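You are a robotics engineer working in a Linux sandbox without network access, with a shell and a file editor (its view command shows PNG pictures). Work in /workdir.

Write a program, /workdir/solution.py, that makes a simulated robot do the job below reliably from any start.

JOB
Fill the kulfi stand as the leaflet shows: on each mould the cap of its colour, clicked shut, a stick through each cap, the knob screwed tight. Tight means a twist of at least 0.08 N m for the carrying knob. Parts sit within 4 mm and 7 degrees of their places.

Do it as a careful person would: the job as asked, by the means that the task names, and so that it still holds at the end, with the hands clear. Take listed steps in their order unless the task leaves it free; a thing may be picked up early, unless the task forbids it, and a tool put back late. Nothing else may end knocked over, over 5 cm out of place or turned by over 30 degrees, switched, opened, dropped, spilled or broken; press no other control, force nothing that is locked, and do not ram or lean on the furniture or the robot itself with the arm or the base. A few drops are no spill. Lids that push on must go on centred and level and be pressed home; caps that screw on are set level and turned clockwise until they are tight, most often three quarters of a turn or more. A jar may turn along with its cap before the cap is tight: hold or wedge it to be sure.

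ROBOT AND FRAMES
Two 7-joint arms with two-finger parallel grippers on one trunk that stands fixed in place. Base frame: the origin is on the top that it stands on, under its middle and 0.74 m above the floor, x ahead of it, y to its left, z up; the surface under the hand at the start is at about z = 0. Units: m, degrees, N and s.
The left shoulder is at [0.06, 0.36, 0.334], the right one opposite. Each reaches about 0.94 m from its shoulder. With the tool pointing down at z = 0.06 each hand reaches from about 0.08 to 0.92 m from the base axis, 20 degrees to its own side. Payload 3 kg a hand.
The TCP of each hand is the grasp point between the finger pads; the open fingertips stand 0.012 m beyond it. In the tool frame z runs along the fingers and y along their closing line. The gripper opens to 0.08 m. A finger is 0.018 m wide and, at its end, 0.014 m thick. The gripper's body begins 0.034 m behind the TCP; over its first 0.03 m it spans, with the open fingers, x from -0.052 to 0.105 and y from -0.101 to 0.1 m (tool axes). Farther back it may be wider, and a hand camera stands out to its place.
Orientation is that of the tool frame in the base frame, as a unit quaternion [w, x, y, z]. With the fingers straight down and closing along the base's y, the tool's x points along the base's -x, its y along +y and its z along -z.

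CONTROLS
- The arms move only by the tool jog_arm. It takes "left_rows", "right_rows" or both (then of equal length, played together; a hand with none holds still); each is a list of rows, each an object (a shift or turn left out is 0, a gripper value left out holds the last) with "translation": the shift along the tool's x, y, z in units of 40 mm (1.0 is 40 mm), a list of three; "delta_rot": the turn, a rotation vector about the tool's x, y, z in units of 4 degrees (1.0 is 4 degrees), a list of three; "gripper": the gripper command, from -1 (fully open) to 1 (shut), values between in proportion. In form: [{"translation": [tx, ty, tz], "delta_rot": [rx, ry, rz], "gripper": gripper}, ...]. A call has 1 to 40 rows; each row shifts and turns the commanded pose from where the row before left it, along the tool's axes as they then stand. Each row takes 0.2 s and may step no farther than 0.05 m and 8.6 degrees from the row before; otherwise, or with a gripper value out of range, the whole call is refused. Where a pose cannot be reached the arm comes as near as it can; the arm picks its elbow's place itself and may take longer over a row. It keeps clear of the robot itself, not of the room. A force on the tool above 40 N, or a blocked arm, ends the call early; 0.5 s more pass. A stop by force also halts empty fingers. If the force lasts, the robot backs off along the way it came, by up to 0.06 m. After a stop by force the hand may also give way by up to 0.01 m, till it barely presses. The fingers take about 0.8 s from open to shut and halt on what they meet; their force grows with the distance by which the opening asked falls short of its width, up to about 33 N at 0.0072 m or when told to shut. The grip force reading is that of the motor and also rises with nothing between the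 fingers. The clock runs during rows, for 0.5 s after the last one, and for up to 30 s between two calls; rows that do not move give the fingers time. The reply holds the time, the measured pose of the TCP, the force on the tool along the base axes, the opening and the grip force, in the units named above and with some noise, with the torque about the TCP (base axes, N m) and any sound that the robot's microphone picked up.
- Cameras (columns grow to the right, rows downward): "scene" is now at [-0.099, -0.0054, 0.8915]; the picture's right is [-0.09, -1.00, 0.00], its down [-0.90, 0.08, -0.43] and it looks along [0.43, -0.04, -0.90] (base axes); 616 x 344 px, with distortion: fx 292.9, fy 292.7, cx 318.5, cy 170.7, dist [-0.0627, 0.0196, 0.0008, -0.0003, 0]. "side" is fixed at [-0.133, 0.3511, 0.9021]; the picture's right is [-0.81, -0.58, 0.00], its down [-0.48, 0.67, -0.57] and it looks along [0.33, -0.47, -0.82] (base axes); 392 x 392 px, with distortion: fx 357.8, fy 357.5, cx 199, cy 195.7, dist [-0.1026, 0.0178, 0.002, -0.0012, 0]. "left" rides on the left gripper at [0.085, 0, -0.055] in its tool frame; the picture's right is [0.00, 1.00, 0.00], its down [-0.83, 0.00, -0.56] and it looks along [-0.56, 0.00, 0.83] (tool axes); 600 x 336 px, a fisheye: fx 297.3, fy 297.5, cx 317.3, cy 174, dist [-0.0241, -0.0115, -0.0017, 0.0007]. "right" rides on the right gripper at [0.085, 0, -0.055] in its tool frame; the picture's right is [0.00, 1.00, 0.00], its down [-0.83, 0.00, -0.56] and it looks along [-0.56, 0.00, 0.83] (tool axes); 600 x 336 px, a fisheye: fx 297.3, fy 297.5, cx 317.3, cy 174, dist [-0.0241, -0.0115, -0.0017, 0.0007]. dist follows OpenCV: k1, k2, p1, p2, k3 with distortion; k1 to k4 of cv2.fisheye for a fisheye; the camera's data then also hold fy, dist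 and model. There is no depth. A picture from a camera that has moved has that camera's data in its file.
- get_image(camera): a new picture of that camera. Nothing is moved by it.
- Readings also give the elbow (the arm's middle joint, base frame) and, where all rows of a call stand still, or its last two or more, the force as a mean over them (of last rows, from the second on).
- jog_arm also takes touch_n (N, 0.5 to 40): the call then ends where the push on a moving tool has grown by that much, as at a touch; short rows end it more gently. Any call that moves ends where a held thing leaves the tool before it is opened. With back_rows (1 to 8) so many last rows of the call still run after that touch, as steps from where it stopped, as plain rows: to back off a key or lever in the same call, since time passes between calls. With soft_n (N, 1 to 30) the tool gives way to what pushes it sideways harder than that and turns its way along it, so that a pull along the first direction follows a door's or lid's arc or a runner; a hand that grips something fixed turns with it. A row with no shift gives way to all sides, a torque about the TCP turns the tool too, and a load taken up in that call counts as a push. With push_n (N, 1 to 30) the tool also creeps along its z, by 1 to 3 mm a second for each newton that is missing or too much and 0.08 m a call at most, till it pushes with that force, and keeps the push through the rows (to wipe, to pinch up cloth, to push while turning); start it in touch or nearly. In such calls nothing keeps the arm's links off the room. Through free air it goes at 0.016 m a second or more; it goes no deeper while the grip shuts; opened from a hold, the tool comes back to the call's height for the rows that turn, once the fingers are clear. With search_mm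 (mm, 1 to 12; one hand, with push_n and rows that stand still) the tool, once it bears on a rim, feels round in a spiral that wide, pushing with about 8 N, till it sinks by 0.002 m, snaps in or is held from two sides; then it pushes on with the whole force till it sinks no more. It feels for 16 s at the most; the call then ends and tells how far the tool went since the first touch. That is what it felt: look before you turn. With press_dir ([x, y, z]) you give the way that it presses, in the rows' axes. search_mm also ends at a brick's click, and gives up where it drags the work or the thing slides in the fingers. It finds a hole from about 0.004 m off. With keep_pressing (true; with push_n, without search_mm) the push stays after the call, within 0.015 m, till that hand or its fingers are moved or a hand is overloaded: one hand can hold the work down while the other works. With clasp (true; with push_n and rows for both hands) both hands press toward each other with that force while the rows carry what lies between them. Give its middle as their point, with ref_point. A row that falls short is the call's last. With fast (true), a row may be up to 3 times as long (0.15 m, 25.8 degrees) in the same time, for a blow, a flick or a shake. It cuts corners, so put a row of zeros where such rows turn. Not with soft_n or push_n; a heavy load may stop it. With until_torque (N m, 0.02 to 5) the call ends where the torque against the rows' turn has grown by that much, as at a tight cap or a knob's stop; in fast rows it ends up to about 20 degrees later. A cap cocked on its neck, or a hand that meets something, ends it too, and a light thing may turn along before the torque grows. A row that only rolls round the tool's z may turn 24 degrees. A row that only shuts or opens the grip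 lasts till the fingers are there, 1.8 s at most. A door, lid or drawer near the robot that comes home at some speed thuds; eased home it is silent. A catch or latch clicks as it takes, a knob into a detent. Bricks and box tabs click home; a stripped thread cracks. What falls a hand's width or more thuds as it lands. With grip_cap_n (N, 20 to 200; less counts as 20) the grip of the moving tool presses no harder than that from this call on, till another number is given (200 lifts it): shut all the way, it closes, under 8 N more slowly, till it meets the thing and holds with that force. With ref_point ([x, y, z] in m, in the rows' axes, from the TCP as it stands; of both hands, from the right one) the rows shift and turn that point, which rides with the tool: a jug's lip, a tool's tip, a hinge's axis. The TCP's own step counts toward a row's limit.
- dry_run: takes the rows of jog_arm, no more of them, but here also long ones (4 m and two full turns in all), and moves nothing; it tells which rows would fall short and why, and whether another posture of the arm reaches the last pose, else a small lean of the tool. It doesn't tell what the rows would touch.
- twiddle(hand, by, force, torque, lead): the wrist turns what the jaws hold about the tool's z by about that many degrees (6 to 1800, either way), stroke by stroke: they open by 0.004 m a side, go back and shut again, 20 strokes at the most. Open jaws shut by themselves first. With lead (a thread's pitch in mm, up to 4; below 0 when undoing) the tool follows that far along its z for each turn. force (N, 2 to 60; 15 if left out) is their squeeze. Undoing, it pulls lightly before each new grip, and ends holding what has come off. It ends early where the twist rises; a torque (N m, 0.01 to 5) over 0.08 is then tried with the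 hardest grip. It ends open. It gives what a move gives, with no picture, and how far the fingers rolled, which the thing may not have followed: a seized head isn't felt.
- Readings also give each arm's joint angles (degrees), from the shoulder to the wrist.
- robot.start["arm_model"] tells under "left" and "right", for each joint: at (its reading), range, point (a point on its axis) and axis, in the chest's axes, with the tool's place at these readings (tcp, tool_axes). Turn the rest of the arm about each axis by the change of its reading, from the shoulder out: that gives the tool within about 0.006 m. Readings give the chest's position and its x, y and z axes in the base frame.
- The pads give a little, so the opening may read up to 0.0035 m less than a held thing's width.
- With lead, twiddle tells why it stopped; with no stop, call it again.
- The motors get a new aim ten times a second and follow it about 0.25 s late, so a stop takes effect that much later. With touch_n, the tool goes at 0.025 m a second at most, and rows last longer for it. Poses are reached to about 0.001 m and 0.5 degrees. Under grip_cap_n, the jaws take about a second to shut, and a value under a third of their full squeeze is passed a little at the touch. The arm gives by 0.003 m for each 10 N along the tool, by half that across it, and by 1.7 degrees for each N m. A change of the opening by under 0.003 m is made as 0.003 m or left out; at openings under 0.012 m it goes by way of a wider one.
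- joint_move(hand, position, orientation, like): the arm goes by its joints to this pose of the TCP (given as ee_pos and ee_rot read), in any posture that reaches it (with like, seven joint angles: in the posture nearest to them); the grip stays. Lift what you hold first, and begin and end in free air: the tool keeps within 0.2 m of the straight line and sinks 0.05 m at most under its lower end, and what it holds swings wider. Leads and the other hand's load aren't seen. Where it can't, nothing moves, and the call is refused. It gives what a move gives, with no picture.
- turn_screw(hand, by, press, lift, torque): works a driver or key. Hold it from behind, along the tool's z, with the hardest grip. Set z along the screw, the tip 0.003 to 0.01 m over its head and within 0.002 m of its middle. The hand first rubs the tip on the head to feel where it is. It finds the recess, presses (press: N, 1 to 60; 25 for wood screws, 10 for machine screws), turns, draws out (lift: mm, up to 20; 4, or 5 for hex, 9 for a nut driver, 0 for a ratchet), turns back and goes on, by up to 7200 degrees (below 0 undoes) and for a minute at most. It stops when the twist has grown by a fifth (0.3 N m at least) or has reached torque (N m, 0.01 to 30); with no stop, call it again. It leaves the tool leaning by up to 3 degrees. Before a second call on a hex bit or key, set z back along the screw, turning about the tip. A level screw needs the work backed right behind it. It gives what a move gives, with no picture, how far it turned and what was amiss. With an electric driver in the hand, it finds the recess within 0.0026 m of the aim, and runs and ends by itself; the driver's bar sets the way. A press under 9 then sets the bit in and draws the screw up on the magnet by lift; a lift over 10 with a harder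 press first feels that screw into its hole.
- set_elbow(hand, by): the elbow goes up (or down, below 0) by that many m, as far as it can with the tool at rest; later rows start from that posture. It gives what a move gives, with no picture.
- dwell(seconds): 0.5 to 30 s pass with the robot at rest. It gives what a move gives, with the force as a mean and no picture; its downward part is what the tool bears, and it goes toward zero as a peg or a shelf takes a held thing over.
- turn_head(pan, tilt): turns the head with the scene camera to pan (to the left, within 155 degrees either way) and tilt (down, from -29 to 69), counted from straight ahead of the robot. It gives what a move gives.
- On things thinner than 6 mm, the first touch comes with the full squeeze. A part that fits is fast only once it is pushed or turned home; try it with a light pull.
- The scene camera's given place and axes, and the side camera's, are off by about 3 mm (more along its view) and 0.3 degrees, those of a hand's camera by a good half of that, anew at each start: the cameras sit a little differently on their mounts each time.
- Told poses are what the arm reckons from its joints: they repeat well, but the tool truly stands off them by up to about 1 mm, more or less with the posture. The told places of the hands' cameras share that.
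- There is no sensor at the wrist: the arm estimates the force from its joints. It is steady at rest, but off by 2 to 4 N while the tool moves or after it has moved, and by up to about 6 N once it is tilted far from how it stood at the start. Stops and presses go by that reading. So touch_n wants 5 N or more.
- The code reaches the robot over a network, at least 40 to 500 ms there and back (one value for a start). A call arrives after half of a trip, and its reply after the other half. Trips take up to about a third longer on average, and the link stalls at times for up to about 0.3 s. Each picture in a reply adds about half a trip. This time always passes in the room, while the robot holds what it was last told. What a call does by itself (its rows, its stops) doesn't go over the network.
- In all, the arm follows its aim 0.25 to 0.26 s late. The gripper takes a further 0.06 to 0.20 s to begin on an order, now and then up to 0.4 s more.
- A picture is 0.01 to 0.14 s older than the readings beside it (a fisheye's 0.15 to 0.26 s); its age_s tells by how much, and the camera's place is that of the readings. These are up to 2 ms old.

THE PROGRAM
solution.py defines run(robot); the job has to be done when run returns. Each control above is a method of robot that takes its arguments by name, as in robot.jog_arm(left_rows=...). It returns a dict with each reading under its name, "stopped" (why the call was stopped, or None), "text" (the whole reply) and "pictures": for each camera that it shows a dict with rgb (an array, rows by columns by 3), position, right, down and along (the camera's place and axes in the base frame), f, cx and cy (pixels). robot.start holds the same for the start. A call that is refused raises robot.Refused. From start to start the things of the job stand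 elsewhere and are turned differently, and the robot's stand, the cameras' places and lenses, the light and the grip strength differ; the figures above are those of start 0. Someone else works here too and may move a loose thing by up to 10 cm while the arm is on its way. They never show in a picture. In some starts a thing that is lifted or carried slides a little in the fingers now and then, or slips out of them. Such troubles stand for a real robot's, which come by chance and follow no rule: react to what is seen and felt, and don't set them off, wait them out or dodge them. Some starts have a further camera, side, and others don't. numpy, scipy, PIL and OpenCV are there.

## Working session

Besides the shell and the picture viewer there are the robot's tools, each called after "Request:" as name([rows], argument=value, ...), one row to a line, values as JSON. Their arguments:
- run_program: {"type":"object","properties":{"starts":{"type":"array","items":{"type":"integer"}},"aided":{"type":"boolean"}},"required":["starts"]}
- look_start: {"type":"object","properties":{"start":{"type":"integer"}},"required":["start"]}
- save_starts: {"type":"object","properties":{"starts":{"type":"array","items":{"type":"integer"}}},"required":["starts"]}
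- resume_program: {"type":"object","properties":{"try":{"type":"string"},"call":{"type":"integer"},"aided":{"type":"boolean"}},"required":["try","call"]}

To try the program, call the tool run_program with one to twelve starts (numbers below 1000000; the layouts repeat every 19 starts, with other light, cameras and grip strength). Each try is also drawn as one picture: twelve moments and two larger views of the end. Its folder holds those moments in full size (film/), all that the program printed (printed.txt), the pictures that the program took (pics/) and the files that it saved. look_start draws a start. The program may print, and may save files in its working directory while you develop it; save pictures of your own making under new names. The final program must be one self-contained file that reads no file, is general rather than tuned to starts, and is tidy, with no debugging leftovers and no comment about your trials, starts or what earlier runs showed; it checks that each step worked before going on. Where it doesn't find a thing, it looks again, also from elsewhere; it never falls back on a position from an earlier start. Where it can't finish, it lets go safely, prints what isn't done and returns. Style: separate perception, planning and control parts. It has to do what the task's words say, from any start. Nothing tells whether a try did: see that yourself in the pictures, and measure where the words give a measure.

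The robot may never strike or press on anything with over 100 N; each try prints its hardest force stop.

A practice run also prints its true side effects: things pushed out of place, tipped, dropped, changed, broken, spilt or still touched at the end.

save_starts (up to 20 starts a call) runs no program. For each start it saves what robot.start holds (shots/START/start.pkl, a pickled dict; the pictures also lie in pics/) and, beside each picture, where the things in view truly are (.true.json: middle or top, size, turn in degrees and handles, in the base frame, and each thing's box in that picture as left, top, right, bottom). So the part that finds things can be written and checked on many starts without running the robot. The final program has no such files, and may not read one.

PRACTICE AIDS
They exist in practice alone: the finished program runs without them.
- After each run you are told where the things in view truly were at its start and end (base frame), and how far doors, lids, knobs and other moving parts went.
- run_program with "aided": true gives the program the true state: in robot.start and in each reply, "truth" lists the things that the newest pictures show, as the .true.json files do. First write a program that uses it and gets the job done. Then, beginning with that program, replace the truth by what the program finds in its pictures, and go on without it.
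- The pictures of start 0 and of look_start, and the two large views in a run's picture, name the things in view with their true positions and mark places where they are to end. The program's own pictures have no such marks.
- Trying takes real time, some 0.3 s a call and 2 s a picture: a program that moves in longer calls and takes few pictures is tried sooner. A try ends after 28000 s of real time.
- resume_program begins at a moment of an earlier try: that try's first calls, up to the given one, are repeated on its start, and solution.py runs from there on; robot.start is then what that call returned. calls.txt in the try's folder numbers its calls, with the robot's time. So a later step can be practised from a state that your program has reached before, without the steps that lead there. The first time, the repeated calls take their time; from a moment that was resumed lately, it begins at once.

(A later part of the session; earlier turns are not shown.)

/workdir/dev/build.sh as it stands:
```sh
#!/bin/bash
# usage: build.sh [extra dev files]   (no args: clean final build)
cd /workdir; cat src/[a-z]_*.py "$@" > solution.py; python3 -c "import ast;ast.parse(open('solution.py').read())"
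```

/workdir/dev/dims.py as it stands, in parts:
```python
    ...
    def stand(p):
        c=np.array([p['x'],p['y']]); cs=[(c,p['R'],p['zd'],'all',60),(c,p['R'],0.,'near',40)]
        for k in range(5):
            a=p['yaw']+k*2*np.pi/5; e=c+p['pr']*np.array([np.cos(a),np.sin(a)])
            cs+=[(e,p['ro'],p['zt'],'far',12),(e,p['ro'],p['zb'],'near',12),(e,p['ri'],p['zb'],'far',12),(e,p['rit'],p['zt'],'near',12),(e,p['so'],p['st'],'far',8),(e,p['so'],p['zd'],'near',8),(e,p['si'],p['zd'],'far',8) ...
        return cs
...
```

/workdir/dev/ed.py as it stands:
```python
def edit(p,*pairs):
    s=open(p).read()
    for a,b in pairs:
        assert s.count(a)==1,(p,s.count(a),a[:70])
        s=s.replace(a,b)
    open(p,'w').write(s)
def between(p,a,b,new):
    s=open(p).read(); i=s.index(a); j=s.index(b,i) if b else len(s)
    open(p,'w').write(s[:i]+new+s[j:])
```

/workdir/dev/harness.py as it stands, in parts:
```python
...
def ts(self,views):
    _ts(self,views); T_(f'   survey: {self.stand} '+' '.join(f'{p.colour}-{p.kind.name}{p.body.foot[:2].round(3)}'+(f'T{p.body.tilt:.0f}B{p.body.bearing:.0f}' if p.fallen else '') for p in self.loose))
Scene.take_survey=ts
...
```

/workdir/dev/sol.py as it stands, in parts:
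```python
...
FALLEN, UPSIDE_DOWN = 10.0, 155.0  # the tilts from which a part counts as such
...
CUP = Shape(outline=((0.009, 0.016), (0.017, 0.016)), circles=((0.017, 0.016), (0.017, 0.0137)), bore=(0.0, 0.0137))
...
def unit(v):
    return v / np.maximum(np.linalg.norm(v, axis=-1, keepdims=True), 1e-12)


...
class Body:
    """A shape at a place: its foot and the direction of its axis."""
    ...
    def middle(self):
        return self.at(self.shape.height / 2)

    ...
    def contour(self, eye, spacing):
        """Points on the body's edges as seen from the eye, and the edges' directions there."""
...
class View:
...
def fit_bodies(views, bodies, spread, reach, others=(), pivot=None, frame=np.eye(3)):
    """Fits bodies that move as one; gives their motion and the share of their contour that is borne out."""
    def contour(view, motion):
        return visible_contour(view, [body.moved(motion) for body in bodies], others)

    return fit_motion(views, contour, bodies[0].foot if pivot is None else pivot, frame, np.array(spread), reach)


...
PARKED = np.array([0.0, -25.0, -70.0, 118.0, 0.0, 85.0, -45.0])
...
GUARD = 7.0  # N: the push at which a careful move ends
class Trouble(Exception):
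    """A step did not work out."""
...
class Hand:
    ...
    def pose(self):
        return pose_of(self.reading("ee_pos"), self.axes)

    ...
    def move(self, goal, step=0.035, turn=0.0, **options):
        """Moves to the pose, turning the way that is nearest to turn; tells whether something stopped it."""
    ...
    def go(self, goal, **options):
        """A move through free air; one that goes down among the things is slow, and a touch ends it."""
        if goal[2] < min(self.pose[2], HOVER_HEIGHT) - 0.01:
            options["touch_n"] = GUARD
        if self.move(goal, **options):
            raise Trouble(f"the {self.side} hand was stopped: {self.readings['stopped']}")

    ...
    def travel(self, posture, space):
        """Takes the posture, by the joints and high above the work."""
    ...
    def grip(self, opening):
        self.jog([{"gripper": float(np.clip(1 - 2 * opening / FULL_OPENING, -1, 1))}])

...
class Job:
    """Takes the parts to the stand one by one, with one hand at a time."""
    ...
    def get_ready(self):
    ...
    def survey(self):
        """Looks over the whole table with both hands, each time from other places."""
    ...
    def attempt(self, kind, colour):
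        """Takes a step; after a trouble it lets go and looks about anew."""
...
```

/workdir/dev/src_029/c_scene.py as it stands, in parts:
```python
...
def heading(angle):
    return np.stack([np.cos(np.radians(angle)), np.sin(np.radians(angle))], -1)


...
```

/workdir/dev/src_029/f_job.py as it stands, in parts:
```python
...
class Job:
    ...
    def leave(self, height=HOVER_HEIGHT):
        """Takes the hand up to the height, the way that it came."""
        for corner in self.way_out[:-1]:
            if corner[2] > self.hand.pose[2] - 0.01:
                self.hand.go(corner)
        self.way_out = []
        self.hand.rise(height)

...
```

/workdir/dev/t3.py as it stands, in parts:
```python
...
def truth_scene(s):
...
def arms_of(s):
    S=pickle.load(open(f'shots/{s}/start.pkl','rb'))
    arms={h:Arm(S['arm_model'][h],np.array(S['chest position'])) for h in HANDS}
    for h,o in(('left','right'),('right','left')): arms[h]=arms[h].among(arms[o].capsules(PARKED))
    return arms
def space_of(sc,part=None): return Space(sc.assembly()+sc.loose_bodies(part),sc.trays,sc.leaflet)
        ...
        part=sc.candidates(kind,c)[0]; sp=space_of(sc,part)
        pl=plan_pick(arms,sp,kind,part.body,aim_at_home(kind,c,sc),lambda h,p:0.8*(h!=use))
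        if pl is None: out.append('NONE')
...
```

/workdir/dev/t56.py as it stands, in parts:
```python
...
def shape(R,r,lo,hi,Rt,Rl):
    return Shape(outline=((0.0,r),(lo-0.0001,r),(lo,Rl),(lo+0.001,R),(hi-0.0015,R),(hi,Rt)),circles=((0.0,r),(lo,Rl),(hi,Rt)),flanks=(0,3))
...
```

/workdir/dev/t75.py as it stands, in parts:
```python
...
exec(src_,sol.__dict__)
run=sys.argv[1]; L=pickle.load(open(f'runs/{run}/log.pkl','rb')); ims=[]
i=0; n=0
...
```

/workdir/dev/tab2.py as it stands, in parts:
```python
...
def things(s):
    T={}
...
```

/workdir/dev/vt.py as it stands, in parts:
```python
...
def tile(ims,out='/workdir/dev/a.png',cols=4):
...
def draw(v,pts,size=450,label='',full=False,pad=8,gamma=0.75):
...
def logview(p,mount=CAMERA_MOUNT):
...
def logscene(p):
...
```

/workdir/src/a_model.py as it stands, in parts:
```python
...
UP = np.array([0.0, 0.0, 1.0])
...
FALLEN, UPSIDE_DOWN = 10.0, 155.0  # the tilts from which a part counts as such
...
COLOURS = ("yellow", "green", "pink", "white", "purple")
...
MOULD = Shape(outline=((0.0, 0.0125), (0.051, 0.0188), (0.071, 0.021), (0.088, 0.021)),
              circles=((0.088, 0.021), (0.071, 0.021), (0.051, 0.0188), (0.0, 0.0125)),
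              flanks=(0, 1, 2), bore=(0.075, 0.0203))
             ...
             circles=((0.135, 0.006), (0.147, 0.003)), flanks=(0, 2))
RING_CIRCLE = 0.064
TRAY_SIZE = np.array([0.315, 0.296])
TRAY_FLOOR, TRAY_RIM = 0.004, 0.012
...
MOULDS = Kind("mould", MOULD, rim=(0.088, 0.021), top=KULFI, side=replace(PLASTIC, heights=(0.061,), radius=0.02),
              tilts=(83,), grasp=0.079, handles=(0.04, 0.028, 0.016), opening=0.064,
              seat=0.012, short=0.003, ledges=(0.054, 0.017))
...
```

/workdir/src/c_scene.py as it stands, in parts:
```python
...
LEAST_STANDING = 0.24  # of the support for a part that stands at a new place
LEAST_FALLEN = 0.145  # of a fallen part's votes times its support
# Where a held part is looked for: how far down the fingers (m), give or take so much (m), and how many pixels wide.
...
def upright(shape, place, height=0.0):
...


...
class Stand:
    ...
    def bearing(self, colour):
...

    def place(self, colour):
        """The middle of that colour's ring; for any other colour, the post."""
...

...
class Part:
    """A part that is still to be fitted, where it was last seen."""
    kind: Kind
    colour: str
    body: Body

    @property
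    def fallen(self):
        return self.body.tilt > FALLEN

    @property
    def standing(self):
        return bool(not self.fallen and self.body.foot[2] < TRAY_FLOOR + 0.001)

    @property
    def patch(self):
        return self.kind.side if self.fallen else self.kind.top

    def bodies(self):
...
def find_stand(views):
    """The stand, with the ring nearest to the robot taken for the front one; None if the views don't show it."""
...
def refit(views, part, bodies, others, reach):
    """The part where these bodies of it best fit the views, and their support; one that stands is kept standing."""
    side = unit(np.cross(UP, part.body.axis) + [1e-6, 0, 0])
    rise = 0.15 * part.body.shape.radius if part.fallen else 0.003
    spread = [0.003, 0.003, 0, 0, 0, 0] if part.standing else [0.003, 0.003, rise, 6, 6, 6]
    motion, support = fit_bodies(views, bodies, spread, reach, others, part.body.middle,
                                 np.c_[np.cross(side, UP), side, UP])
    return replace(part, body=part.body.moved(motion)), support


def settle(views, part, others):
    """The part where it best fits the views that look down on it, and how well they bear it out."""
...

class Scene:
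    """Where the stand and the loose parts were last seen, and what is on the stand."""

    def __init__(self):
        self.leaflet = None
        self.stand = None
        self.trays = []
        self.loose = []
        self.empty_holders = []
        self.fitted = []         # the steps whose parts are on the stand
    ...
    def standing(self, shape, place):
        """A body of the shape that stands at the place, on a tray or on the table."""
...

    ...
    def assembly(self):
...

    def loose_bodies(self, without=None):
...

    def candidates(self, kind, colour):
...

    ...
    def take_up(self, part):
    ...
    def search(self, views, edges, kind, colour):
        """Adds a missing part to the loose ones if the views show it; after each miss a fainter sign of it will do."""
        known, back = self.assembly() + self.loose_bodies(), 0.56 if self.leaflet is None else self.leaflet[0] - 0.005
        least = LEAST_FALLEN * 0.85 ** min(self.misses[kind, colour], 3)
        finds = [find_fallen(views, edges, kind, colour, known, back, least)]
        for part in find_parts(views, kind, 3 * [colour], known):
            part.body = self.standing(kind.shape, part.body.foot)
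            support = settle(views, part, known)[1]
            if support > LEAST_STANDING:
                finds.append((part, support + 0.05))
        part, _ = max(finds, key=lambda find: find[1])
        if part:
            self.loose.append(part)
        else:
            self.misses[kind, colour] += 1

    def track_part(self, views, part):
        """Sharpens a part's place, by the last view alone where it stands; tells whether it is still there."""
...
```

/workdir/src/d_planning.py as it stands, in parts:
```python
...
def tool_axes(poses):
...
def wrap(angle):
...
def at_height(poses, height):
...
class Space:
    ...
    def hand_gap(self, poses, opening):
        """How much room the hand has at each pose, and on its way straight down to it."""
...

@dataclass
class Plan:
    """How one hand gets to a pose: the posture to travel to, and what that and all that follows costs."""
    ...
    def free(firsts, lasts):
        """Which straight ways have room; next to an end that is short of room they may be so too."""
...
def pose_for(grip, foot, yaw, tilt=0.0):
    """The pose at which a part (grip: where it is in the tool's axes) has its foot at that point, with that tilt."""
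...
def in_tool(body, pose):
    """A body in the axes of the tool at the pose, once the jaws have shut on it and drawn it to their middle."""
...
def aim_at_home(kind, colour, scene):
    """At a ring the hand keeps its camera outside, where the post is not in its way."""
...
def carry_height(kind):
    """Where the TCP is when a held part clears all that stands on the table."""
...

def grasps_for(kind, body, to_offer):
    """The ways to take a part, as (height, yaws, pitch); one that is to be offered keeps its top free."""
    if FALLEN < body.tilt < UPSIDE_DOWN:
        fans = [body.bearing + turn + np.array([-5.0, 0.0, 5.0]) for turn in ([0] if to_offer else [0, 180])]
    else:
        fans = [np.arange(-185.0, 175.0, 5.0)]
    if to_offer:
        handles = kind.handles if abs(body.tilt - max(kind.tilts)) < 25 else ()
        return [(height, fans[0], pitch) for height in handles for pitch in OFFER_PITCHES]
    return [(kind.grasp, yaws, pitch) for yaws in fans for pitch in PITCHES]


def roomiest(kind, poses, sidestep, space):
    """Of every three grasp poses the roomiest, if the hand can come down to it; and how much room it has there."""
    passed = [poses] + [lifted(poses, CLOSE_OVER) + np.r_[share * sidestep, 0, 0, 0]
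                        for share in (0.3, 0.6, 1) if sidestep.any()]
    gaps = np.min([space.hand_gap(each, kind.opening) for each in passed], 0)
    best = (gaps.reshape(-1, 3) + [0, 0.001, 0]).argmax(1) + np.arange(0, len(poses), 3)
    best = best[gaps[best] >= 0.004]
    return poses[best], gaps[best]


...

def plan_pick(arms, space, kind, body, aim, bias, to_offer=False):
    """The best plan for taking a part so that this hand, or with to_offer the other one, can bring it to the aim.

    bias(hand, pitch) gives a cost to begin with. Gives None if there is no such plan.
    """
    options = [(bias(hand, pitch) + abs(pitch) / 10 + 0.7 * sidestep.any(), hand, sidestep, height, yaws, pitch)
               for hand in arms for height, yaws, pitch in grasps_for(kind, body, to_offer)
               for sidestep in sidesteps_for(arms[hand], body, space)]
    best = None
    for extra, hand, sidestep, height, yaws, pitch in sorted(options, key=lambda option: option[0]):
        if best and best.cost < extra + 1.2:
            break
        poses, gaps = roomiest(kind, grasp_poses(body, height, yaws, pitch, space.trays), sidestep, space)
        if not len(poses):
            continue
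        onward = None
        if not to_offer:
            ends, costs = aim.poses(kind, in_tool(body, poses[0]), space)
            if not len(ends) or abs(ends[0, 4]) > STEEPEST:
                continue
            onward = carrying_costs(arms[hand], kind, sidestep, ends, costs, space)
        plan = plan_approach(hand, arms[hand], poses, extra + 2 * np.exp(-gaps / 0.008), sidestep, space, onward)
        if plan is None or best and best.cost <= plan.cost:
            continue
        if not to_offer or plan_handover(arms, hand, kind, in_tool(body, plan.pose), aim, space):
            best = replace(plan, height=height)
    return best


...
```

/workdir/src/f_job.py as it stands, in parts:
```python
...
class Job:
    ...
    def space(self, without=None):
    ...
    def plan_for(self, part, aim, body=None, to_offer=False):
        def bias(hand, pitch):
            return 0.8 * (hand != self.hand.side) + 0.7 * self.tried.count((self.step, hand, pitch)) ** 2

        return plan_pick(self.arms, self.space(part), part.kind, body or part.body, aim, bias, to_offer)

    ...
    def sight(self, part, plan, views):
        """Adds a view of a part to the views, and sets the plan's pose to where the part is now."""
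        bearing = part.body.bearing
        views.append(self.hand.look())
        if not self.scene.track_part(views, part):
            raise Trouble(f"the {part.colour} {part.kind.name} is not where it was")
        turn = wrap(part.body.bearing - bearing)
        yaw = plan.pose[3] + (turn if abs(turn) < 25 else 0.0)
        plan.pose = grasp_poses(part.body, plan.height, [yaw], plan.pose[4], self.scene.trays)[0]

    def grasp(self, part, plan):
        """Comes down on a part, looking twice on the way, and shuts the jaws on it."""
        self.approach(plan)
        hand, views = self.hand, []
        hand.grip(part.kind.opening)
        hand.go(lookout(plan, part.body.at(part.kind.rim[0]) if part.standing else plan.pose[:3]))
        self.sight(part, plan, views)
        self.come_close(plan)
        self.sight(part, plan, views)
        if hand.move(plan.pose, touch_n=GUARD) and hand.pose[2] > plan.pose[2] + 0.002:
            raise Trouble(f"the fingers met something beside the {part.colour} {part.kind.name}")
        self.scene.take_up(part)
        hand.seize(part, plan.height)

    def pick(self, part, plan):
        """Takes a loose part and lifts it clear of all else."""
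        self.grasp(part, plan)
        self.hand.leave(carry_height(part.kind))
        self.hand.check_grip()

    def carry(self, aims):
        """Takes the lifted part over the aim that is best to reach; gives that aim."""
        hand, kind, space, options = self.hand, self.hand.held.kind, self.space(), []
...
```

```bash
cd /workdir; sed -n '195,259p' src/b_vision.py; cat runs/039_start*/printed.txt | grep -c DROP
```

```text
        smooth = across[:, :-2] + 2 * across[:, 1:-1] + across[:, 2:]
        before, here, after = smooth[:, :-2], smooth[:, 1:-1], smooth[:, 2:]
        strength = np.maximum(across - 1.5 * lengthwise, 0)[:, 2:-2] * ((here > before) & (here >= after))
        place = offsets[2:-2] + 0.25 * (before - after) / np.minimum(before - 2 * here + after, -1e-6)
        best = np.argsort(-strength, axis=1)[:, :keep]
        strength = np.take_along_axis(strength, best, 1)
        return np.take_along_axis(place, best, 1), strength ** 2 / (strength ** 2 + self.faint ** 2)


def visible_contour(view, bodies, others=()):
    """The edge points of the bodies that the view shows, with the edges' directions."""
    spacing = 3.5 * np.linalg.norm(bodies[0].middle - view.eye) / view.focal[0]
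    points, tangents = (np.vstack(part) for part in zip(*(body.contour(view.eye, spacing) for body in bodies)))
    seen = view.shows(points, [*bodies, *others])
    return points[seen], tangents[seen]


def edge_readings(view, points, tangents, reach):
    """For contour points: how many pixels each moves across its edge per metre, and the edges found beside it."""
    pixels = view.project(points)
    normals = unit(view.project(points + 1e-5 * tangents) - pixels)[:, ::-1] * [1, -1]
    pull = np.stack([((view.project(points + 1e-5 * axis) - pixels) * normals).sum(1) / 1e-5 for axis in np.eye(3)], 1)
    return points, pull, *view.edges_across(pixels, normals, reach)


def fit_motion(views, contour, pivot, frame, spread, reach):
    """The rigid motion that lays a contour onto the pictures' edges, and the share of it that they bear out.

    contour(view, motion) gives points and directions. spread tells how far the motion is expected to go: three
    shifts along the frame's axes (m) and three turns about them through the pivot (degrees). The search
    begins reach pixels wide and narrows down.
    """
    scale = np.r_[spread[:3], np.radians(spread[3:])]
    state, motion, support = np.zeros(6), STILL, 0.0
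    widths = [w for w in (3.0, 1.6, 0.9) if w <= reach / 3.5] + [0.6, 0.6]
    for width in widths:
        contours = [(view, *contour(view, motion)) for view in views]
        readings = [edge_readings(*each, reach) for each in contours if len(each[1]) >= 12]
        if not readings:
            return motion, 0.0
        points, pull, offsets, clarity = (np.vstack(part) for part in zip(*readings))
        lever = points - (motion[0] @ pivot + motion[1])
        jacobian = np.hstack([pull @ frame, np.cross(lever, pull) @ frame]) * scale
        weight = 60.0 / len(points)
        step = np.zeros(6)
        if width > 0.6:
            stiffness = jacobian.T @ jacobian / len(points) / (0.4 * reach) ** 2 + np.eye(6) / 1.5 ** 2
            trials = np.vstack([step, TRIALS @ np.linalg.cholesky(np.linalg.inv(stiffness)).T * (scale > 0)])
            miss = ((trials @ jacobian.T)[..., None] - offsets).astype(np.float32) / width
            score = (clarity * np.maximum(1 - miss ** 2 / 6, 0) ** 3).max(2).sum(1)
            step = trials[np.argmax(weight * score - 0.5 * ((state + trials) ** 2).sum(1))]
        for _ in range(4):
            miss = offsets - (jacobian @ step)[:, None]
            match = clarity * np.exp(-0.5 * (miss / width) ** 2)
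            miss = np.take_along_axis(miss, match.argmax(1)[:, None], 1)[:, 0]
            trust = match.max(1) * weight / width ** 2
            step = step + np.linalg.solve(jacobian.T @ (jacobian * trust[:, None]) + np.eye(6),
                                          jacobian.T @ (trust * miss) - state - step)
        state = state + step
        rot = Rotation.from_rotvec(frame @ (state * scale)[3:]).as_matrix()
        motion = rot, pivot + frame @ (state * scale)[:3] - rot @ pivot
        support, reach = match.max(1).mean(), max(2.5 * width, 2.0)
    return motion, support


39
```

```bash
cd /workdir; cp -r src src_038; python3 - <<'EOF'
import sys; sys.path.insert(0,'dev')
from ed import *
edit('src/a_model.py',("RING_CIRCLE = 0.064\n","RING_CIRCLE, RING_LEVEL = 0.064, 0.05  # where the rings' middles are: how far from the post, and how high\n"))
edit('src/c_scene.py',
("""    colour: str
    body: Body

    @property
    def fallen(self):
        return self.body.tilt > FALLEN
""","""    colour: str
    body: Body
    ring: np.ndarray = None  # the middle of the stand's ring into which it has dropped, if it has

    @property
    def fallen(self):
        return self.ring is None and self.body.tilt > FALLEN
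"""),
("""    \"\"\"The part where these bodies of it best fit the views, and their support; one that stands is kept standing.\"\"\"
    side = unit(np.cross(UP, part.body.axis) + [1e-6, 0, 0])
    rise = 0.15 * part.body.shape.radius if part.fallen else 0.003
    spread = [0.003, 0.003, 0, 0, 0, 0] if part.standing else [0.003, 0.003, rise, 6, 6, 6]
    motion, support = fit_bodies(views, bodies, spread, reach, others, part.body.middle,
                                 np.c_[np.cross(side, UP), side, UP])
""","""    \"\"\"The part where these bodies of it best fit the views, and their support; it is kept standing, or in its ring.\"\"\"
    side = unit(np.cross(UP, part.body.axis) + [1e-6, 0, 0])
    rise = 0.15 * part.body.shape.radius if part.fallen else 0.003
    pivot, spread = part.body.middle, [0.003, 0.003, 0, 0, 0, 0] if part.standing else [0.003, 0.003, rise, 6, 6, 6]
    if part.ring is not None:
        pivot, spread = part.ring, [0.001, 0.001, 0.0015, 5, 5, 0]
    motion, support = fit_bodies(views, bodies, spread, reach, others, pivot, np.c_[np.cross(side, UP), side, UP])
"""),
("""class Scene:
""","""def find_in_ring(views, colour, place, known):
    \"\"\"A mould that has dropped into the ring at the place, where it may lean; and how well the views bear it out.\"\"\"
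    ring = np.r_[place, RING_LEVEL]
    axes = [UP] + [unit(np.r_[0.27 * heading(bearing), 1.0]) for bearing in range(0, 360, 45)]
    guesses = [Part(MOULDS, colour, Body(MOULD, ring - 0.035 * axis, axis), ring) for axis in axes]
    return max((settle(views, guess, known) for guess in guesses), key=lambda fit: fit[1])


class Scene:
"""))
EOF
cat > dev/t76.py <<'EOF'
from vt import *
import re
NAMES=dict(yellow='mango',green='pista',pink='rose',white='malai',purple='jamun')
ims=[]
for run in sys.argv[1:]:
    L=pickle.load(open(f'runs/{run}/log.pkl','rb')); drops=[l.split() for l in open(f'runs/{run}/printed.txt') if l.startswith('DROP')]
    for d in drops:
        i=int(d[-1]); colour=d[2]; tilt=float(d[d.index('tilt')+1]); z=d[d.index('tilt')-1]
        if i+6>=len(L) or 'survey' not in L[i+1]['tag']: continue
        ps=L[i+1:i+7]; views=[logview(p,p['mount']) for p in ps]; sc=logscene(ps[0]); t=time.time()
        st=find_stand(views); st.angle+=72*round((sc.stand.angle-st.angle)/72); sc.stand=st
        out=[]
        for c in COLOURS:
            if (MOULDS,c) in sc.fitted: continue
            part,s=find_in_ring(views,colour,st.place(c),sc.assembly()+sc.loose_bodies())
            out.append(f"{'*' if c==colour else ''}{s:.2f}"+(f"/T{part.body.tilt:.0f}" if s>0.15 else ''))
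            if c==colour and tilt<25:
                v=logview(L[i],L[i]['mount']); ok=copy(sc); pp=replace(part); ok.loose=sc.loose+[pp]; r=ok.track_part([v],pp)
                out[-1]+=f"(close {r} T{pp.body.tilt:.0f} z{pp.body.middle[2]:.3f})"
                ims.append(draw(v,[part.body.contour(v.eye,0.005)[0],pp.body.contour(v.eye,0.005)[0]],250,f'{run[-3:]} {colour}',pad=20))
        print(run[-3:],colour,'tilt',tilt,z,' '.join(out),'%.0fs'%(time.time()-t),flush=True)
tile(ims,cols=6)
EOF
export OMP_NUM_THREADS=1 OPENBLAS_NUM_THREADS=1; python3 dev/t76.py $(cd runs; ls -d 039*)
```

```text
111 yellow tilt 19.0 0.06 *0.48/T17(close True T19 z0.057) 0.04 0.04 0.04 0.05 8s
111 pink tilt 83.0 0.017 0.05 *0.18/T12 0.13 0.15/T11 7s
111 purple tilt 6.0 0.058 0.04 0.12 *0.50/T4(close True T4 z0.060) 6s
112 yellow tilt 18.0 0.061 *0.47/T17(close True T17 z0.058) 0.04 0.04 0.04 0.04 8s
112 green tilt 19.0 0.06 0.19/T7 *0.47/T19(close True T17 z0.057) 0.13 0.14 0.12 8s
112 white tilt 18.0 0.06 0.12 0.15 *0.52/T17(close True T17 z0.057) 0.28/T9 7s
112 purple tilt 8.0 0.059 0.05 0.05 0.10 *0.48/T11(close True T11 z0.060) 6s
113 green tilt 12.0 0.06 *0.43/T10(close True T11 z0.058) 0.12 0.11 0.13 5s
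113 pink tilt 18.0 0.06 0.07 *0.47/T17(close True T16 z0.060) 0.15/T15 0.19/T14 7s
113 white tilt 5.0 0.058 0.15/T11 0.35/T16 *0.54/T4(close True T5 z0.057) 0.24/T17 7s
115 yellow tilt 83.0 0.017 *0.04 0.04 0.06 0.06 0.04 6s
115 green tilt 93.0 0.023 0.12 *0.11 0.15 0.13 0.11 8s
115 white tilt 15.0 0.06 0.24/T8 0.25/T14 *0.59/T15(close True T17 z0.060) 0.25/T17 7s
115 purple tilt 19.0 0.06 0.09 0.09 0.17/T21 *0.47/T19(close True T17 z0.057) 6s
116 green tilt 13.0 0.06 *0.44/T10(close True T10 z0.060) 0.14 0.10 0.12 6s
116 pink tilt 17.0 0.06 0.08 *0.56/T15(close True T16 z0.059) 0.15/T17 0.16/T5 6s
116 white tilt 9.0 0.099 0.16/T12 0.30/T16 *0.17/T24(close False T24 z0.058) 0.29/T3 7s
118 yellow tilt 19.0 0.06 *0.44/T16(close True T19 z0.057) 0.04 0.06 0.04 0.04 7s
118 green tilt 12.0 0.06 0.10 *0.45/T11(close True T12 z0.059) 0.15 0.12 0.13 8s
118 pink tilt 102.0 0.068 0.12 0.07 *0.15 0.14 0.14 8s
118 white tilt 83.0 0.017 0.13 0.23/T4 0.15 *0.19/T18 0.13 7s
118 purple tilt 16.0 0.06 0.04 0.04 0.13 0.11 *0.45/T11(close True T15 z0.060) 8s
119 white tilt 83.0 0.072 *0.24/T8 0.18/T16 4s
119 purple tilt 83.0 0.017 0.10 *0.08 4s
120 green tilt 8.0 0.059 *0.43/T7(close True T8 z0.057) 0.19/T17 0.21/T28 0.09 5s
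120 pink tilt 9.0 0.06 0.06 *0.46/T6(close True T6 z0.062) 0.18/T12 0.15/T17 6s
120 white tilt 83.0 0.017 0.26/T4 0.33/T9 *0.24/T12 0.31/T9 7s
```

```bash
cd /workdir; python3 - <<'EOF'
import sys; sys.path.insert(0,'dev')
from ed import *
edit('src/c_scene.py',
("LEAST_FALLEN = 0.145","LEAST_IN_RING = 0.36  # of the support for a mould that has dropped into its ring\nLEAST_FALLEN = 0.145"),
("""    ring: np.ndarray = None  # the middle of the stand's ring into which it has dropped, if it has
""","""    ring: np.ndarray = None  # for a mould that has dropped into its ring, the middle of that
"""),
("""                finds.append((part, support + 0.05))
        part, _""","""                finds.append((part, support + 0.05))
        if kind is MOULDS:
            part, support = find_in_ring(views, colour, self.stand.place(colour), known)
            if support > LEAST_IN_RING:
                finds.append((part, support))
        part, _"""))
edit('src/d_planning.py',
("""@dataclass
class Aim:""",'''def righting(part, pose):
    """From a grasp of a mould that leans in its ring: where the jaws are to shut, and where they have it upright.

    Either way it swings about the ring, which so stays where it is.
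    """
    across = tool_axes(pose)[:, 1]
    return [pose + np.r_[(part.ring - pose[:3]) @ across * across, 0, 0],
            pose_for(in_tool(part.body, pose), at_height(part.ring, CUP.height + 0.005), pose[3])]


@dataclass
class Aim:'''),
('''def grasps_for(kind, body, to_offer):
    """The ways to take a part, as (height, yaws, pitch); one that is to be offered keeps its top free."""
    if FALLEN < body.tilt < UPSIDE_DOWN:
''','''def grasps_for(part, to_offer):
    """The ways to take a part, as (height, yaws, pitch); one that is to be offered keeps its top free."""
    kind, body = part.kind, part.body
    if part.ring is not None:
        fans = np.arange(-190.0, 170.0, 10.0).reshape(-1, 3)
    elif FALLEN < body.tilt < UPSIDE_DOWN:
'''),
('''def roomiest(kind, poses, sidestep, space):''','''def roomiest(part, poses, sidestep, space):'''),
('''    gaps = np.min([space.hand_gap(each, kind.opening) for each in passed], 0)
''','''    if part.ring is not None:
        passed += list(np.stack([righting(part, pose) for pose in poses], 1))
    gaps = np.min([space.hand_gap(each, part.kind.opening) for each in passed], 0)
'''),
('''def plan_pick(arms, space, kind, body, aim, bias, to_offer=False):''','''def plan_pick(arms, space, part, aim, bias, to_offer=False):'''),
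('''    options = [(bias(hand, pitch) + abs''','''    kind, body = part.kind, part.body
    options = [(bias(hand, pitch) + abs'''),
('grasps_for(kind, body, to_offer)\n','grasps_for(part, to_offer)\n'),
('roomiest(kind, grasp_poses','roomiest(part, grasp_poses'))
edit('src/f_job.py',
('self.space(part), part.kind, body or part.body, aim, bias, to_offer)','self.space(part), Part(part.kind, part.colour, body) if body else part,\n                         aim, bias, to_offer)'),
('(turn if abs(turn) < 25 else 0.0)','(turn if part.fallen and abs(turn) < 25 else 0.0)'),
('''        self.scene.take_up(part)
''','''        if part.ring is not None:
            hand.move(righting(part, plan.pose)[0], touch_n=GUARD)
        self.scene.take_up(part)
'''),
('''        self.grasp(part, plan)
        self.hand.leave(carry_height(part.kind))
''','''        self.grasp(part, plan)
        if part.ring is not None:
            self.hand.way_out = []
            self.hand.go(righting(part, plan.pose)[1], step=0.004)
        self.hand.leave(carry_height(part.kind))
'''))
edit('dev/t3.py',('plan_pick(arms,sp,kind,part.body,','plan_pick(arms,sp,part,'))
EOF
cat > dev/t77.py <<'EOF'
from t3 import *
rng=np.random.default_rng(int(sys.argv[1]))
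for s in map(int,sys.argv[1:]):
    sc=truth_scene(s); arms=arms_of(s); out=[]
    for c in COLOURS:
        part=sc.candidates(MOULDS,c)[0]; ring=np.r_[sc.stand.place(c),RING_LEVEL]
        for rel in rng.uniform(0,120)+np.array([0,120,240]):
            axis=unit(np.r_[0.33*heading(sc.stand.bearing(c)+rel),1]); p=Part(MOULDS,c,Body(MOULD,ring-0.034*axis,axis),ring); t=time.time()
            pl=plan_pick(arms,space_of(sc,part),p,aim_at_home(MOULDS,c,sc),lambda h,p:0)
            out.append(f'{c[0]}{rel:.0f}:'+('NONE' if pl is None else f'{pl.hand[0]}{pl.pose[4]:+.0f}/{wrap(pl.pose[3]-sc.stand.bearing(c)-180):.0f}/{pl.cost:.1f}')+f'({time.time()-t:.0f}s)')
        sc.loose.remove(part); sc.fitted.append((MOULDS,c))
    print(s,' '.join(out),flush=True)
EOF
export OMP_NUM_THREADS=1 OPENBLAS_NUM_THREADS=1; (timeout 550 python3 dev/t77.py 0 3 7 > /tmp/a &  sleep 2; timeout 550 python3 dev/t77.py 10 12 16 >/tmp/b; wait); cat /tmp/a /tmp/b
```

```text
0 y76:l+0/-13/1.3(1s) y196:l-20/-13/6.8(3s) y316:l+0/-133/1.3(2s) g32:l-14/45/4.0(10s) g152:l-20/15/4.1(4s) g272:l+0/-5/3.3(6s) p5:l-14/43/2.3(1s) p125:l-14/33/2.6(1s) p245:l-14/43/2.5(1s) w2:l-14/41/2.4(1s) w122:l-14/1/2.2(1s) w242:l-14/1/2.4(1s) p98:l+0/-1/1.2(1s) p218:NONE(1s) p338:l-14/-1/2.8(3s)
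3 y110:l-14/-2/2.3(1s) y230:l-14/-12/2.6(2s) y350:l+14/-132/2.6(1s) g73:r-14/-4/2.3(2s) g193:r-20/6/4.1(4s) g313:r+0/46/1.2(2s) p88:l+0/-6/1.1(1s) p208:l-14/44/2.9(1s) p328:l+0/44/0.9(1s) w65:l-14/-8/2.0(1s) w185:l-20/12/3.2(2s) w305:l+0/42/0.9(1s) p112:l-14/0/2.5(1s) p232:NONE(1s) p352:l-14/0/2.8(1s)
7 y98:r+0/7/1.1(1s) y218:r-14/-13/3.6(1s) y338:r-14/47/2.2(3s) g0:r-14/45/2.3(2s) g120:r-14/5/2.2(2s) g240:r-14/5/2.5(2s) p103:r+0/13/1.2(2s) p223:l-14/43/2.6(3s) p343:l+0/43/1.2(1s) w4:r-14/41/2.5(2s) w124:l-14/1/2.3(1s) w244:l-14/1/2.4(1s) p88:r+0/-1/2.1(1s) p208:NONE(1s) p328:r-14/-1/3.6(6s)
10 y115:r-14/8/2.3(3s) y235:r-14/-22/2.8(3s) y355:r-14/48/2.6(3s) g25:r-14/46/2.6(3s) g145:r-14/16/3.0(2s) g265:r+0/-4/1.0(1s) p99:r+0/4/1.2(1s) p219:l-14/4/2.7(3s) p339:r+0/44/1.2(1s) w18:r-14/-8/2.6(3s) w138:r-14/2/2.4(2s) w258:l-14/2/2.2(1s) p62:r-14/-10/3.3(3s) p182:r-26/60/7.4(1s) p302:r-14/-10/3.7(4s)
12 y16:r+14/130/2.6(3s) y136:r-20/60/3.7(5s) y256:r+0/-10/1.3(1s) g83:r+0/-2/1.1(1s) g203:r-20/48/3.6(2s) g323:r+0/48/1.2(2s) p101:l+0/6/1.2(1s) p221:l-14/6/2.7(2s) p341:l-14/46/2.1(1s) w51:l-14/-16/2.5(1s) w171:r-20/14/3.1(2s) w291:l-14/4/2.2(1s) p115:r-14/-8/4.6(3s) p235:r-20/2/6.4(2s) p355:r-20/-8/5.1(5s)
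16 y99:r+0/6/1.1(1s) y219:r-14/-14/2.9(0s) y339:r-14/46/2.2(3s) g41:r-14/-16/2.4(3s) g161:r-20/14/3.4(3s) g281:r+0/4/1.2(1s) p69:l-14/12/2.3(1s) p189:l-20/12/3.1(1s) p309:l+0/42/1.0(1s) w90:r+0/0/1.0(1s) w210:r-20/10/3.0(2s) w330:l+0/40/1.6(1s) p99:r-14/-2/4.3(4s) p219:NONE(1s) p339:r-26/-22/5.1(7s)
```

```bash
cd /workdir; cat > dev/t78.py <<'EOF'
from t3 import *
g0=sol.grasps_for
for s in map(int,sys.argv[1:]):
    sc=truth_scene(s); arms=arms_of(s); c='purple'
    for k in COLOURS[:4]: sc.loose.remove(sc.candidates(MOULDS,k)[0]); sc.fitted.append((MOULDS,k))
    part=sc.candidates(MOULDS,c)[0]; ring=np.r_[sc.stand.place(c),RING_LEVEL]
    for up in (0,0.005):
        sol.grasps_for=lambda p,o:[(h+up,y,pi) for h,y,pi in g0(p,o)]; out=[]
        for rel in range(90,271,20):
            axis=unit(np.r_[0.33*heading(sc.stand.bearing(c)+rel),1]); p=Part(MOULDS,c,Body(MOULD,ring-0.034*axis,axis),ring); t=time.time()
            pl=plan_pick(arms,space_of(sc,part),p,aim_at_home(MOULDS,c,sc),lambda h,p:0)
            out.append(f'{rel}:'+('NONE' if pl is None else f'{pl.hand[0]}{pl.pose[4]:+.0f}/{wrap(pl.pose[3]-sc.stand.bearing(c)-180):.0f}/{pl.cost:.1f}'))
        print(s,up,' '.join(out),flush=True)
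EOF
export OMP_NUM_THREADS=1 OPENBLAS_NUM_THREADS=1; (timeout 550 python3 dev/t78.py 0 3 7 > /tmp/a &  sleep 2; timeout 550 python3 dev/t78.py 10 12 16 >/tmp/b; wait); cat /tmp/a /tmp/b
```

```text
0 0 90:l+0/-1/1.0 110:l-14/-1/2.6 130:NONE 150:NONE 170:NONE 190:r-26/59/9.6 210:NONE 230:l-20/19/3.9 250:l-14/-1/2.7 270:l+0/-1/1.0
0 0.005 90:l+0/-1/1.0 110:l-14/-1/2.6 130:l-14/-41/3.1 150:l-26/-21/4.4 170:NONE 190:NONE 210:l-26/-71/4.2 230:l-14/39/3.2 250:l-14/-1/2.7 270:l+0/-1/1.0
3 0 90:l+0/0/1.0 110:l-14/0/2.5 130:NONE 150:NONE 170:NONE 190:NONE 210:NONE 230:NONE 250:l-14/0/2.5 270:l+0/0/1.0
3 0.005 90:l+0/0/0.9 110:l-14/0/2.5 130:l-14/-40/3.2 150:l-26/-20/4.7 170:NONE 190:NONE 210:l-26/-70/4.1 230:l-14/40/3.3 250:l-14/0/2.5 270:l+0/0/0.9
7 0 90:r+0/-1/2.1 110:r-14/-1/3.3 130:NONE 150:NONE 170:NONE 190:r-26/59/7.5 210:NONE 230:r-20/19/5.5 250:r-14/-1/3.5 270:r+0/-1/2.1
7 0.005 90:r+0/-1/2.1 110:r-14/-41/3.1 130:r-14/-41/3.1 150:r-26/-21/4.4 170:NONE 190:NONE 210:r-26/-71/4.5 230:r-26/19/6.1 250:r-14/-1/3.5 270:r+0/-1/2.1
10 0 90:r+0/0/2.5 110:r-14/-10/3.7 130:NONE 150:NONE 170:NONE 190:NONE 210:NONE 230:NONE 250:r-14/0/3.9 270:r+0/0/2.6
10 0.005 90:r+0/0/2.5 110:r-14/-40/3.4 130:r-14/-40/3.4 150:r-26/-20/4.7 170:NONE 190:NONE 210:r-26/-70/4.6 230:NONE 250:r-14/0/3.9 270:r+0/0/2.6
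12 0 90:l+0/2/3.1 110:r-14/-8/4.6 130:r-20/-18/5.0 150:NONE 170:r-26/-58/5.4 190:NONE 210:NONE 230:NONE 250:r-20/2/6.1 270:r+0/2/2.8
12 0.005 90:l+0/2/3.1 110:r-14/-8/4.6 130:r-20/-18/5.0 150:r-20/-48/4.8 170:r-26/-58/5.3 190:NONE 210:r-26/-68/5.5 230:NONE 250:r-26/2/6.8 270:l+0/-8/3.0
16 0 90:r+0/-2/3.4 110:r-14/-2/4.4 130:r-14/-2/4.9 150:NONE 170:NONE 190:NONE 210:NONE 230:NONE 250:r-14/-2/5.1 270:r+0/-2/3.4
16 0.005 90:r+0/-2/3.4 110:r-14/-42/4.0 130:r-14/-42/4.1 150:r-26/-52/5.3 170:r-20/-52/4.7 190:r-26/-62/5.3 210:NONE 230:NONE 250:r-14/-2/5.2 270:r+0/-2/3.5
```

```bash
cd /workdir; cat > dev/e15.py <<'EOF'


import os
START=int(os.getcwd().split('start')[-1]); RNG=np.random.default_rng(START); DROPPED=set()
_lu=Job.line_up
def line_up(job,colour):
    h=job.hand
    if colour not in DROPPED:
        DROPPED.add(colour); p=h.pose; p[:2]+=RNG.normal(0,0.003,2); h.go(p); h.grip(0.064); raise Trouble('DROP')
    return _lu(job,colour)
Job.line_up=line_up
def do(job):
    job.get_ready(); job.survey()
    for colour in 4*COLOURS:
        if (MOULDS,colour) in job.faults: job.attempt(MOULDS,colour)
    job.faults={k:v for k,v in job.faults.items() if k[0] is MOULDS}; job.hand.travel(PARKED,job.space())
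def do(job):
    job.get_ready(); job.survey()
    for colour in COLOURS:
        for _ in range(4):
            if (MOULDS,colour) in job.faults: job.attempt(MOULDS,colour)
    job.faults={k:v for k,v in job.faults.items() if k[0] is MOULDS}; job.hand.travel(PARKED,job.space())
Job.do=do
EOF
sed -i "s/if p.fallen else '') for p in self.loose/if p.fallen or p.ring is not None else '') for p in self.loose/" dev/harness.py
dev/build.sh dev/harness.py dev/e15.py
```

```text
(no output)
```

Request:
run_program(starts=[112,113,118,121], aided=true)

```text
start 112: the program ran to its end; ended at 619 s after 374 calls; force stops 0; side effects: ku jamun was dropped, not set down; ku pista was dropped, not set down; ku mango was dropped, not set down; ku malai was dropped, not set down; ku rose was dropped, not set down; picture: runs/040_start112/film.png
truly, at the start (base frame, m): kulfi stand middle [0.352, 0.001, 0.074], turned -110.0 degrees; mango mould middle [0.3, 0.219, 0.048], turned -89.0 degrees; bamboo stick middle [0.437, -0.201, 0.074], turned -88.0 degrees; pista mould middle [0.436, 0.381, 0.048], turned -89.0 degrees; bamboo stick middle [0.439, -0.251, 0.074], turned -88.0 degrees; rose mould middle [0.373, 0.29, 0.048], turned -89.0 degrees; bamboo stick middle [0.441, -0.301, 0.074], turned -88.0 degrees; malai mould middle [0.4, 0.185, 0.048], turned -39.0 degrees; bamboo stick middle [0.443, -0.351, 0.074], turned -88.0 degrees; jamun mould middle [0.247, 0.352, 0.048], turned 179.0 degrees; bamboo stick middle [0.445, -0.401, 0.074], turned -88.0 degrees; yellow mould cap middle [0.341, -0.285, 0.016], turned -88.0 degrees; green mould cap middle [0.251, -0.294, 0.016], turned -88.0 degrees; pink mould cap middle [0.342, -0.2, 0.016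], turned -88.0 degrees; white mould cap middle [0.252, -0.209, 0.016], turned -88.0 degrees; purple mould cap middle [0.259, -0.379, 0.016], turned -88.0 degrees
truly, at the end (base frame, m): kulfi stand middle [0.352, 0.001, 0.074], turned -110.0 degrees; mango mould middle [0.292, 0.023, 0.056], turned -25.0 degrees; bamboo stick middle [0.437, -0.201, 0.074], turned -88.0 degrees; pista mould middle [0.313, -0.05, 0.056], turned -132.0 degrees; bamboo stick middle [0.439, -0.251, 0.074], turned -88.0 degrees; rose mould middle [0.388, -0.053, 0.056], turned -140.0 degrees; bamboo stick middle [0.441, -0.301, 0.074], turned -88.0 degrees; malai mould middle [0.414, 0.019, 0.056], turned -39.0 degrees; bamboo stick middle [0.443, -0.351, 0.074], turned -88.0 degrees; jamun mould middle [0.354, 0.064, 0.056], turned -92.0 degrees; bamboo stick middle [0.445, -0.401, 0.074], turned -88.0 degrees; yellow mould cap middle [0.341, -0.285, 0.016], turned -88.0 degrees; green mould cap middle [0.251, -0.294, 0.016], turned -88.0 degrees; pink mould cap middle [0.342, -0.2, 0.016], turned -88.0 degrees; white mould cap middle [0.252, -0.209, 0.016], turned -88.0 degrees; purple mould cap middle [0.259, -0.379, 0.016], turned -88.0 degrees
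yellow mould: DROP; looking again
green mould: DROP; looking again
pink mould: DROP; looking again
white mould: DROP; looking again
purple mould: DROP; looking again

start 113: the program ran to its end; ended at 633 s after 385 calls; force stops 0; side effects: ku pista was dropped, not set down; ku mango was dropped, not set down; ku rose was dropped, not set down; ku malai was dropped, not set down; ku jamun was dropped, not set down; picture: runs/040_start113/film.png
truly, at the start (base frame, m): kulfi stand middle [0.403, -0.086, 0.074], turned -122.0 degrees; mango mould middle [0.303, 0.115, 0.048], turned -90.0 degrees; bamboo stick middle [0.438, -0.305, 0.074], turned -93.0 degrees; pista mould middle [0.443, 0.275, 0.048], turned -90.0 degrees; bamboo stick middle [0.436, -0.355, 0.074], turned -93.0 degrees; rose mould middle [0.378, 0.185, 0.048], turned -90.0 degrees; bamboo stick middle [0.433, -0.405, 0.074], turned -93.0 degrees; malai mould middle [0.463, 0.105, 0.048], turned -90.0 degrees; bamboo stick middle [0.43, -0.455, 0.074], turned -93.0 degrees; jamun mould middle [0.118, 0.176, 0.044], turned -17.0 degrees; bamboo stick middle [0.428, -0.504, 0.074], turned -93.0 degrees; yellow mould cap middle [0.334, -0.379, 0.016], turned -93.0 degrees; green mould cap middle [0.244, -0.379, 0.016], turned -93.0 degrees; pink mould cap middle [0.344, -0.295, 0.016], turned -93.0 degrees; white mould cap middle [0.254, -0.295, 0.016], turned -93.0 degrees; purple mould cap middle [0.245, -0.464, 0.016], turned -93.0 degrees
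truly, at the end (base frame, m): kulfi stand middle [0.403, -0.086, 0.074], turned -122.0 degrees; mango mould middle [0.349, -0.051, 0.056], turned -59.0 degrees; bamboo stick middle [0.438, -0.305, 0.074], turned -93.0 degrees; pista mould middle [0.354, -0.127, 0.056], turned -96.0 degrees; bamboo stick middle [0.436, -0.355, 0.074], turned -93.0 degrees; rose mould middle [0.428, -0.146, 0.056], turned -144.0 degrees; bamboo stick middle [0.433, -0.405, 0.074], turned -93.0 degrees; malai mould middle [0.468, -0.081, 0.056], turned -131.0 degrees; bamboo stick middle [0.43, -0.455, 0.074], turned -93.0 degrees; jamun mould middle [0.418, -0.024, 0.056], turned 73.0 degrees; bamboo stick middle [0.428, -0.504, 0.074], turned -93.0 degrees; yellow mould cap middle [0.334, -0.379, 0.016], turned -93.0 degrees; green mould cap middle [0.244, -0.379, 0.016], turned -93.0 degrees; pink mould cap middle [0.344, -0.295, 0.016], turned -93.0 degrees; white mould cap middle [0.254, -0.295, 0.016], turned -93.0 degrees; purple mould cap middle [0.245, -0.464, 0.016], turned -93.0 degrees
yellow mould: DROP; looking again
green mould: DROP; looking again
pink mould: DROP; looking again
white mould: DROP; looking again
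purple mould: DROP; looking again

start 118: the program ran to its end; ended at 898 s after 506 calls; force stops 0; side effects: ku mango was dropped, not set down; ku malai was dropped, not set down; ku pista was dropped, not set down; ku jamun was dropped, not set down; ku rose was dropped, not set down; picture: runs/040_start118/film.png
truly, at the start (base frame, m): kulfi stand middle [0.422, 0.033, 0.074], turned -87.0 degrees; mango mould middle [0.287, 0.214, 0.048], turned -91.0 degrees; bamboo stick middle [0.454, -0.173, 0.074], turned -88.0 degrees; pista mould middle [0.43, 0.371, 0.048], turned -91.0 degrees; bamboo stick middle [0.456, -0.223, 0.074], turned -88.0 degrees; rose mould middle [0.363, 0.283, 0.048], turned -91.0 degrees; bamboo stick middle [0.458, -0.273, 0.074], turned -88.0 degrees; malai mould middle [0.471, 0.219, 0.048], turned -145.0 degrees; bamboo stick middle [0.46, -0.323, 0.074], turned -88.0 degrees; jamun mould middle [0.241, 0.395, 0.048], turned 15.0 degrees; bamboo stick middle [0.462, -0.373, 0.074], turned -88.0 degrees; yellow mould cap middle [0.357, -0.257, 0.016], turned -88.0 degrees; green mould cap middle [0.268, -0.266, 0.016], turned -88.0 degrees; pink mould cap middle [0.359, -0.172, 0.016], turned -88.0 degrees; white mould cap middle [0.269, -0.181, 0.016], turned -88.0 degrees; purple mould cap middle [0.276, -0.351, 0.016], turned -88.0 degrees
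truly, at the end (base frame, m): kulfi stand middle [0.422, 0.032, 0.074], turned -87.0 degrees; mango mould middle [0.357, 0.029, 0.056], turned 64.0 degrees; bamboo stick middle [0.454, -0.173, 0.074], turned -88.0 degrees; pista mould middle [0.405, -0.029, 0.056], turned -136.0 degrees; bamboo stick middle [0.456, -0.223, 0.074], turned -88.0 degrees; rose mould middle [0.475, -0.002, 0.056], turned -134.0 degrees; bamboo stick middle [0.458, -0.273, 0.074], turned -88.0 degrees; malai mould middle [0.471, 0.073, 0.056], turned -159.0 degrees; bamboo stick middle [0.46, -0.323, 0.074], turned -88.0 degrees; jamun mould middle [0.399, 0.092, 0.056], turned 104.0 degrees; bamboo stick middle [0.462, -0.373, 0.074], turned -88.0 degrees; yellow mould cap middle [0.357, -0.257, 0.016], turned -88.0 degrees; green mould cap middle [0.268, -0.266, 0.016], turned -88.0 degrees; pink mould cap middle [0.359, -0.172, 0.016], turned -88.0 degrees; white mould cap middle [0.269, -0.181, 0.016], turned -88.0 degrees; purple mould cap middle [0.276, -0.351, 0.016], turned -88.0 degrees
yellow mould: DROP; looking again
yellow mould: there is no way to carry the mould; looking again
green mould: DROP; looking again
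pink mould: DROP; looking again
white mould: DROP; looking again
purple mould: DROP; looking again
purple mould: the mould did not go into its place; looking again

start 121: the program ran to its end; ended at 812 s after 387 calls; force stops 0; side effects: ku mango was dropped, not set down; ku rose was dropped, not set down; ku pista was dropped, not set down; ku malai was dropped, not set down; ku jamun was dropped, not set down; picture: runs/040_start121/film.png
truly, at the start (base frame, m): kulfi stand middle [0.341, 0.105, 0.074], turned -25.0 degrees; mango mould middle [0.28, 0.324, 0.048], turned -92.0 degrees; bamboo stick middle [0.436, -0.098, 0.074], turned -91.0 degrees; pista mould middle [0.427, 0.478, 0.048], turned -92.0 degrees; bamboo stick middle [0.435, -0.148, 0.074], turned -91.0 degrees; rose mould middle [0.358, 0.391, 0.048], turned -92.0 degrees; bamboo stick middle [0.434, -0.198, 0.074], turned -91.0 degrees; malai mould middle [0.469, 0.291, 0.048], turned -45.0 degrees; bamboo stick middle [0.432, -0.248, 0.074], turned -91.0 degrees; jamun mould middle [0.324, 0.457, 0.048], turned 138.0 degrees; bamboo stick middle [0.431, -0.298, 0.074], turned -91.0 degrees; yellow mould cap middle [0.334, -0.176, 0.016], turned -91.0 degrees; green mould cap middle [0.244, -0.178, 0.016], turned -91.0 degrees; pink mould cap middle [0.341, -0.091, 0.016], turned -91.0 degrees; white mould cap middle [0.251, -0.093, 0.016], turned -91.0 degrees; purple mould cap middle [0.247, -0.263, 0.016], turned -91.0 degrees
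truly, at the end (base frame, m): kulfi stand middle [0.341, 0.105, 0.074], turned -25.0 degrees; mango mould middle [0.277, 0.113, 0.056], turned 164.0 degrees; bamboo stick middle [0.436, -0.098, 0.074], turned -91.0 degrees; pista mould middle [0.314, 0.047, 0.056], turned -143.0 degrees; bamboo stick middle [0.435, -0.148, 0.074], turned -91.0 degrees; rose mould middle [0.388, 0.061, 0.056], turned -93.0 degrees; bamboo stick middle [0.434, -0.198, 0.074], turned -91.0 degrees; malai mould middle [0.397, 0.136, 0.056], turned -56.0 degrees; bamboo stick middle [0.432, -0.248, 0.074], turned -91.0 degrees; jamun mould middle [0.328, 0.168, 0.056], turned -28.0 degrees; bamboo stick middle [0.431, -0.298, 0.074], turned -91.0 degrees; yellow mould cap middle [0.334, -0.176, 0.016], turned -91.0 degrees; green mould cap middle [0.244, -0.178, 0.016], turned -91.0 degrees; pink mould cap middle [0.341, -0.091, 0.016], turned -91.0 degrees; white mould cap middle [0.251, -0.093, 0.016], turned -91.0 degrees; purple mould cap middle [0.247, -0.263, 0.016], turned -91.0 degrees
yellow mould: DROP; looking again
green mould: DROP; looking again
pink mould: DROP; looking again
white mould: DROP; looking again
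purple mould: DROP; looking again
```

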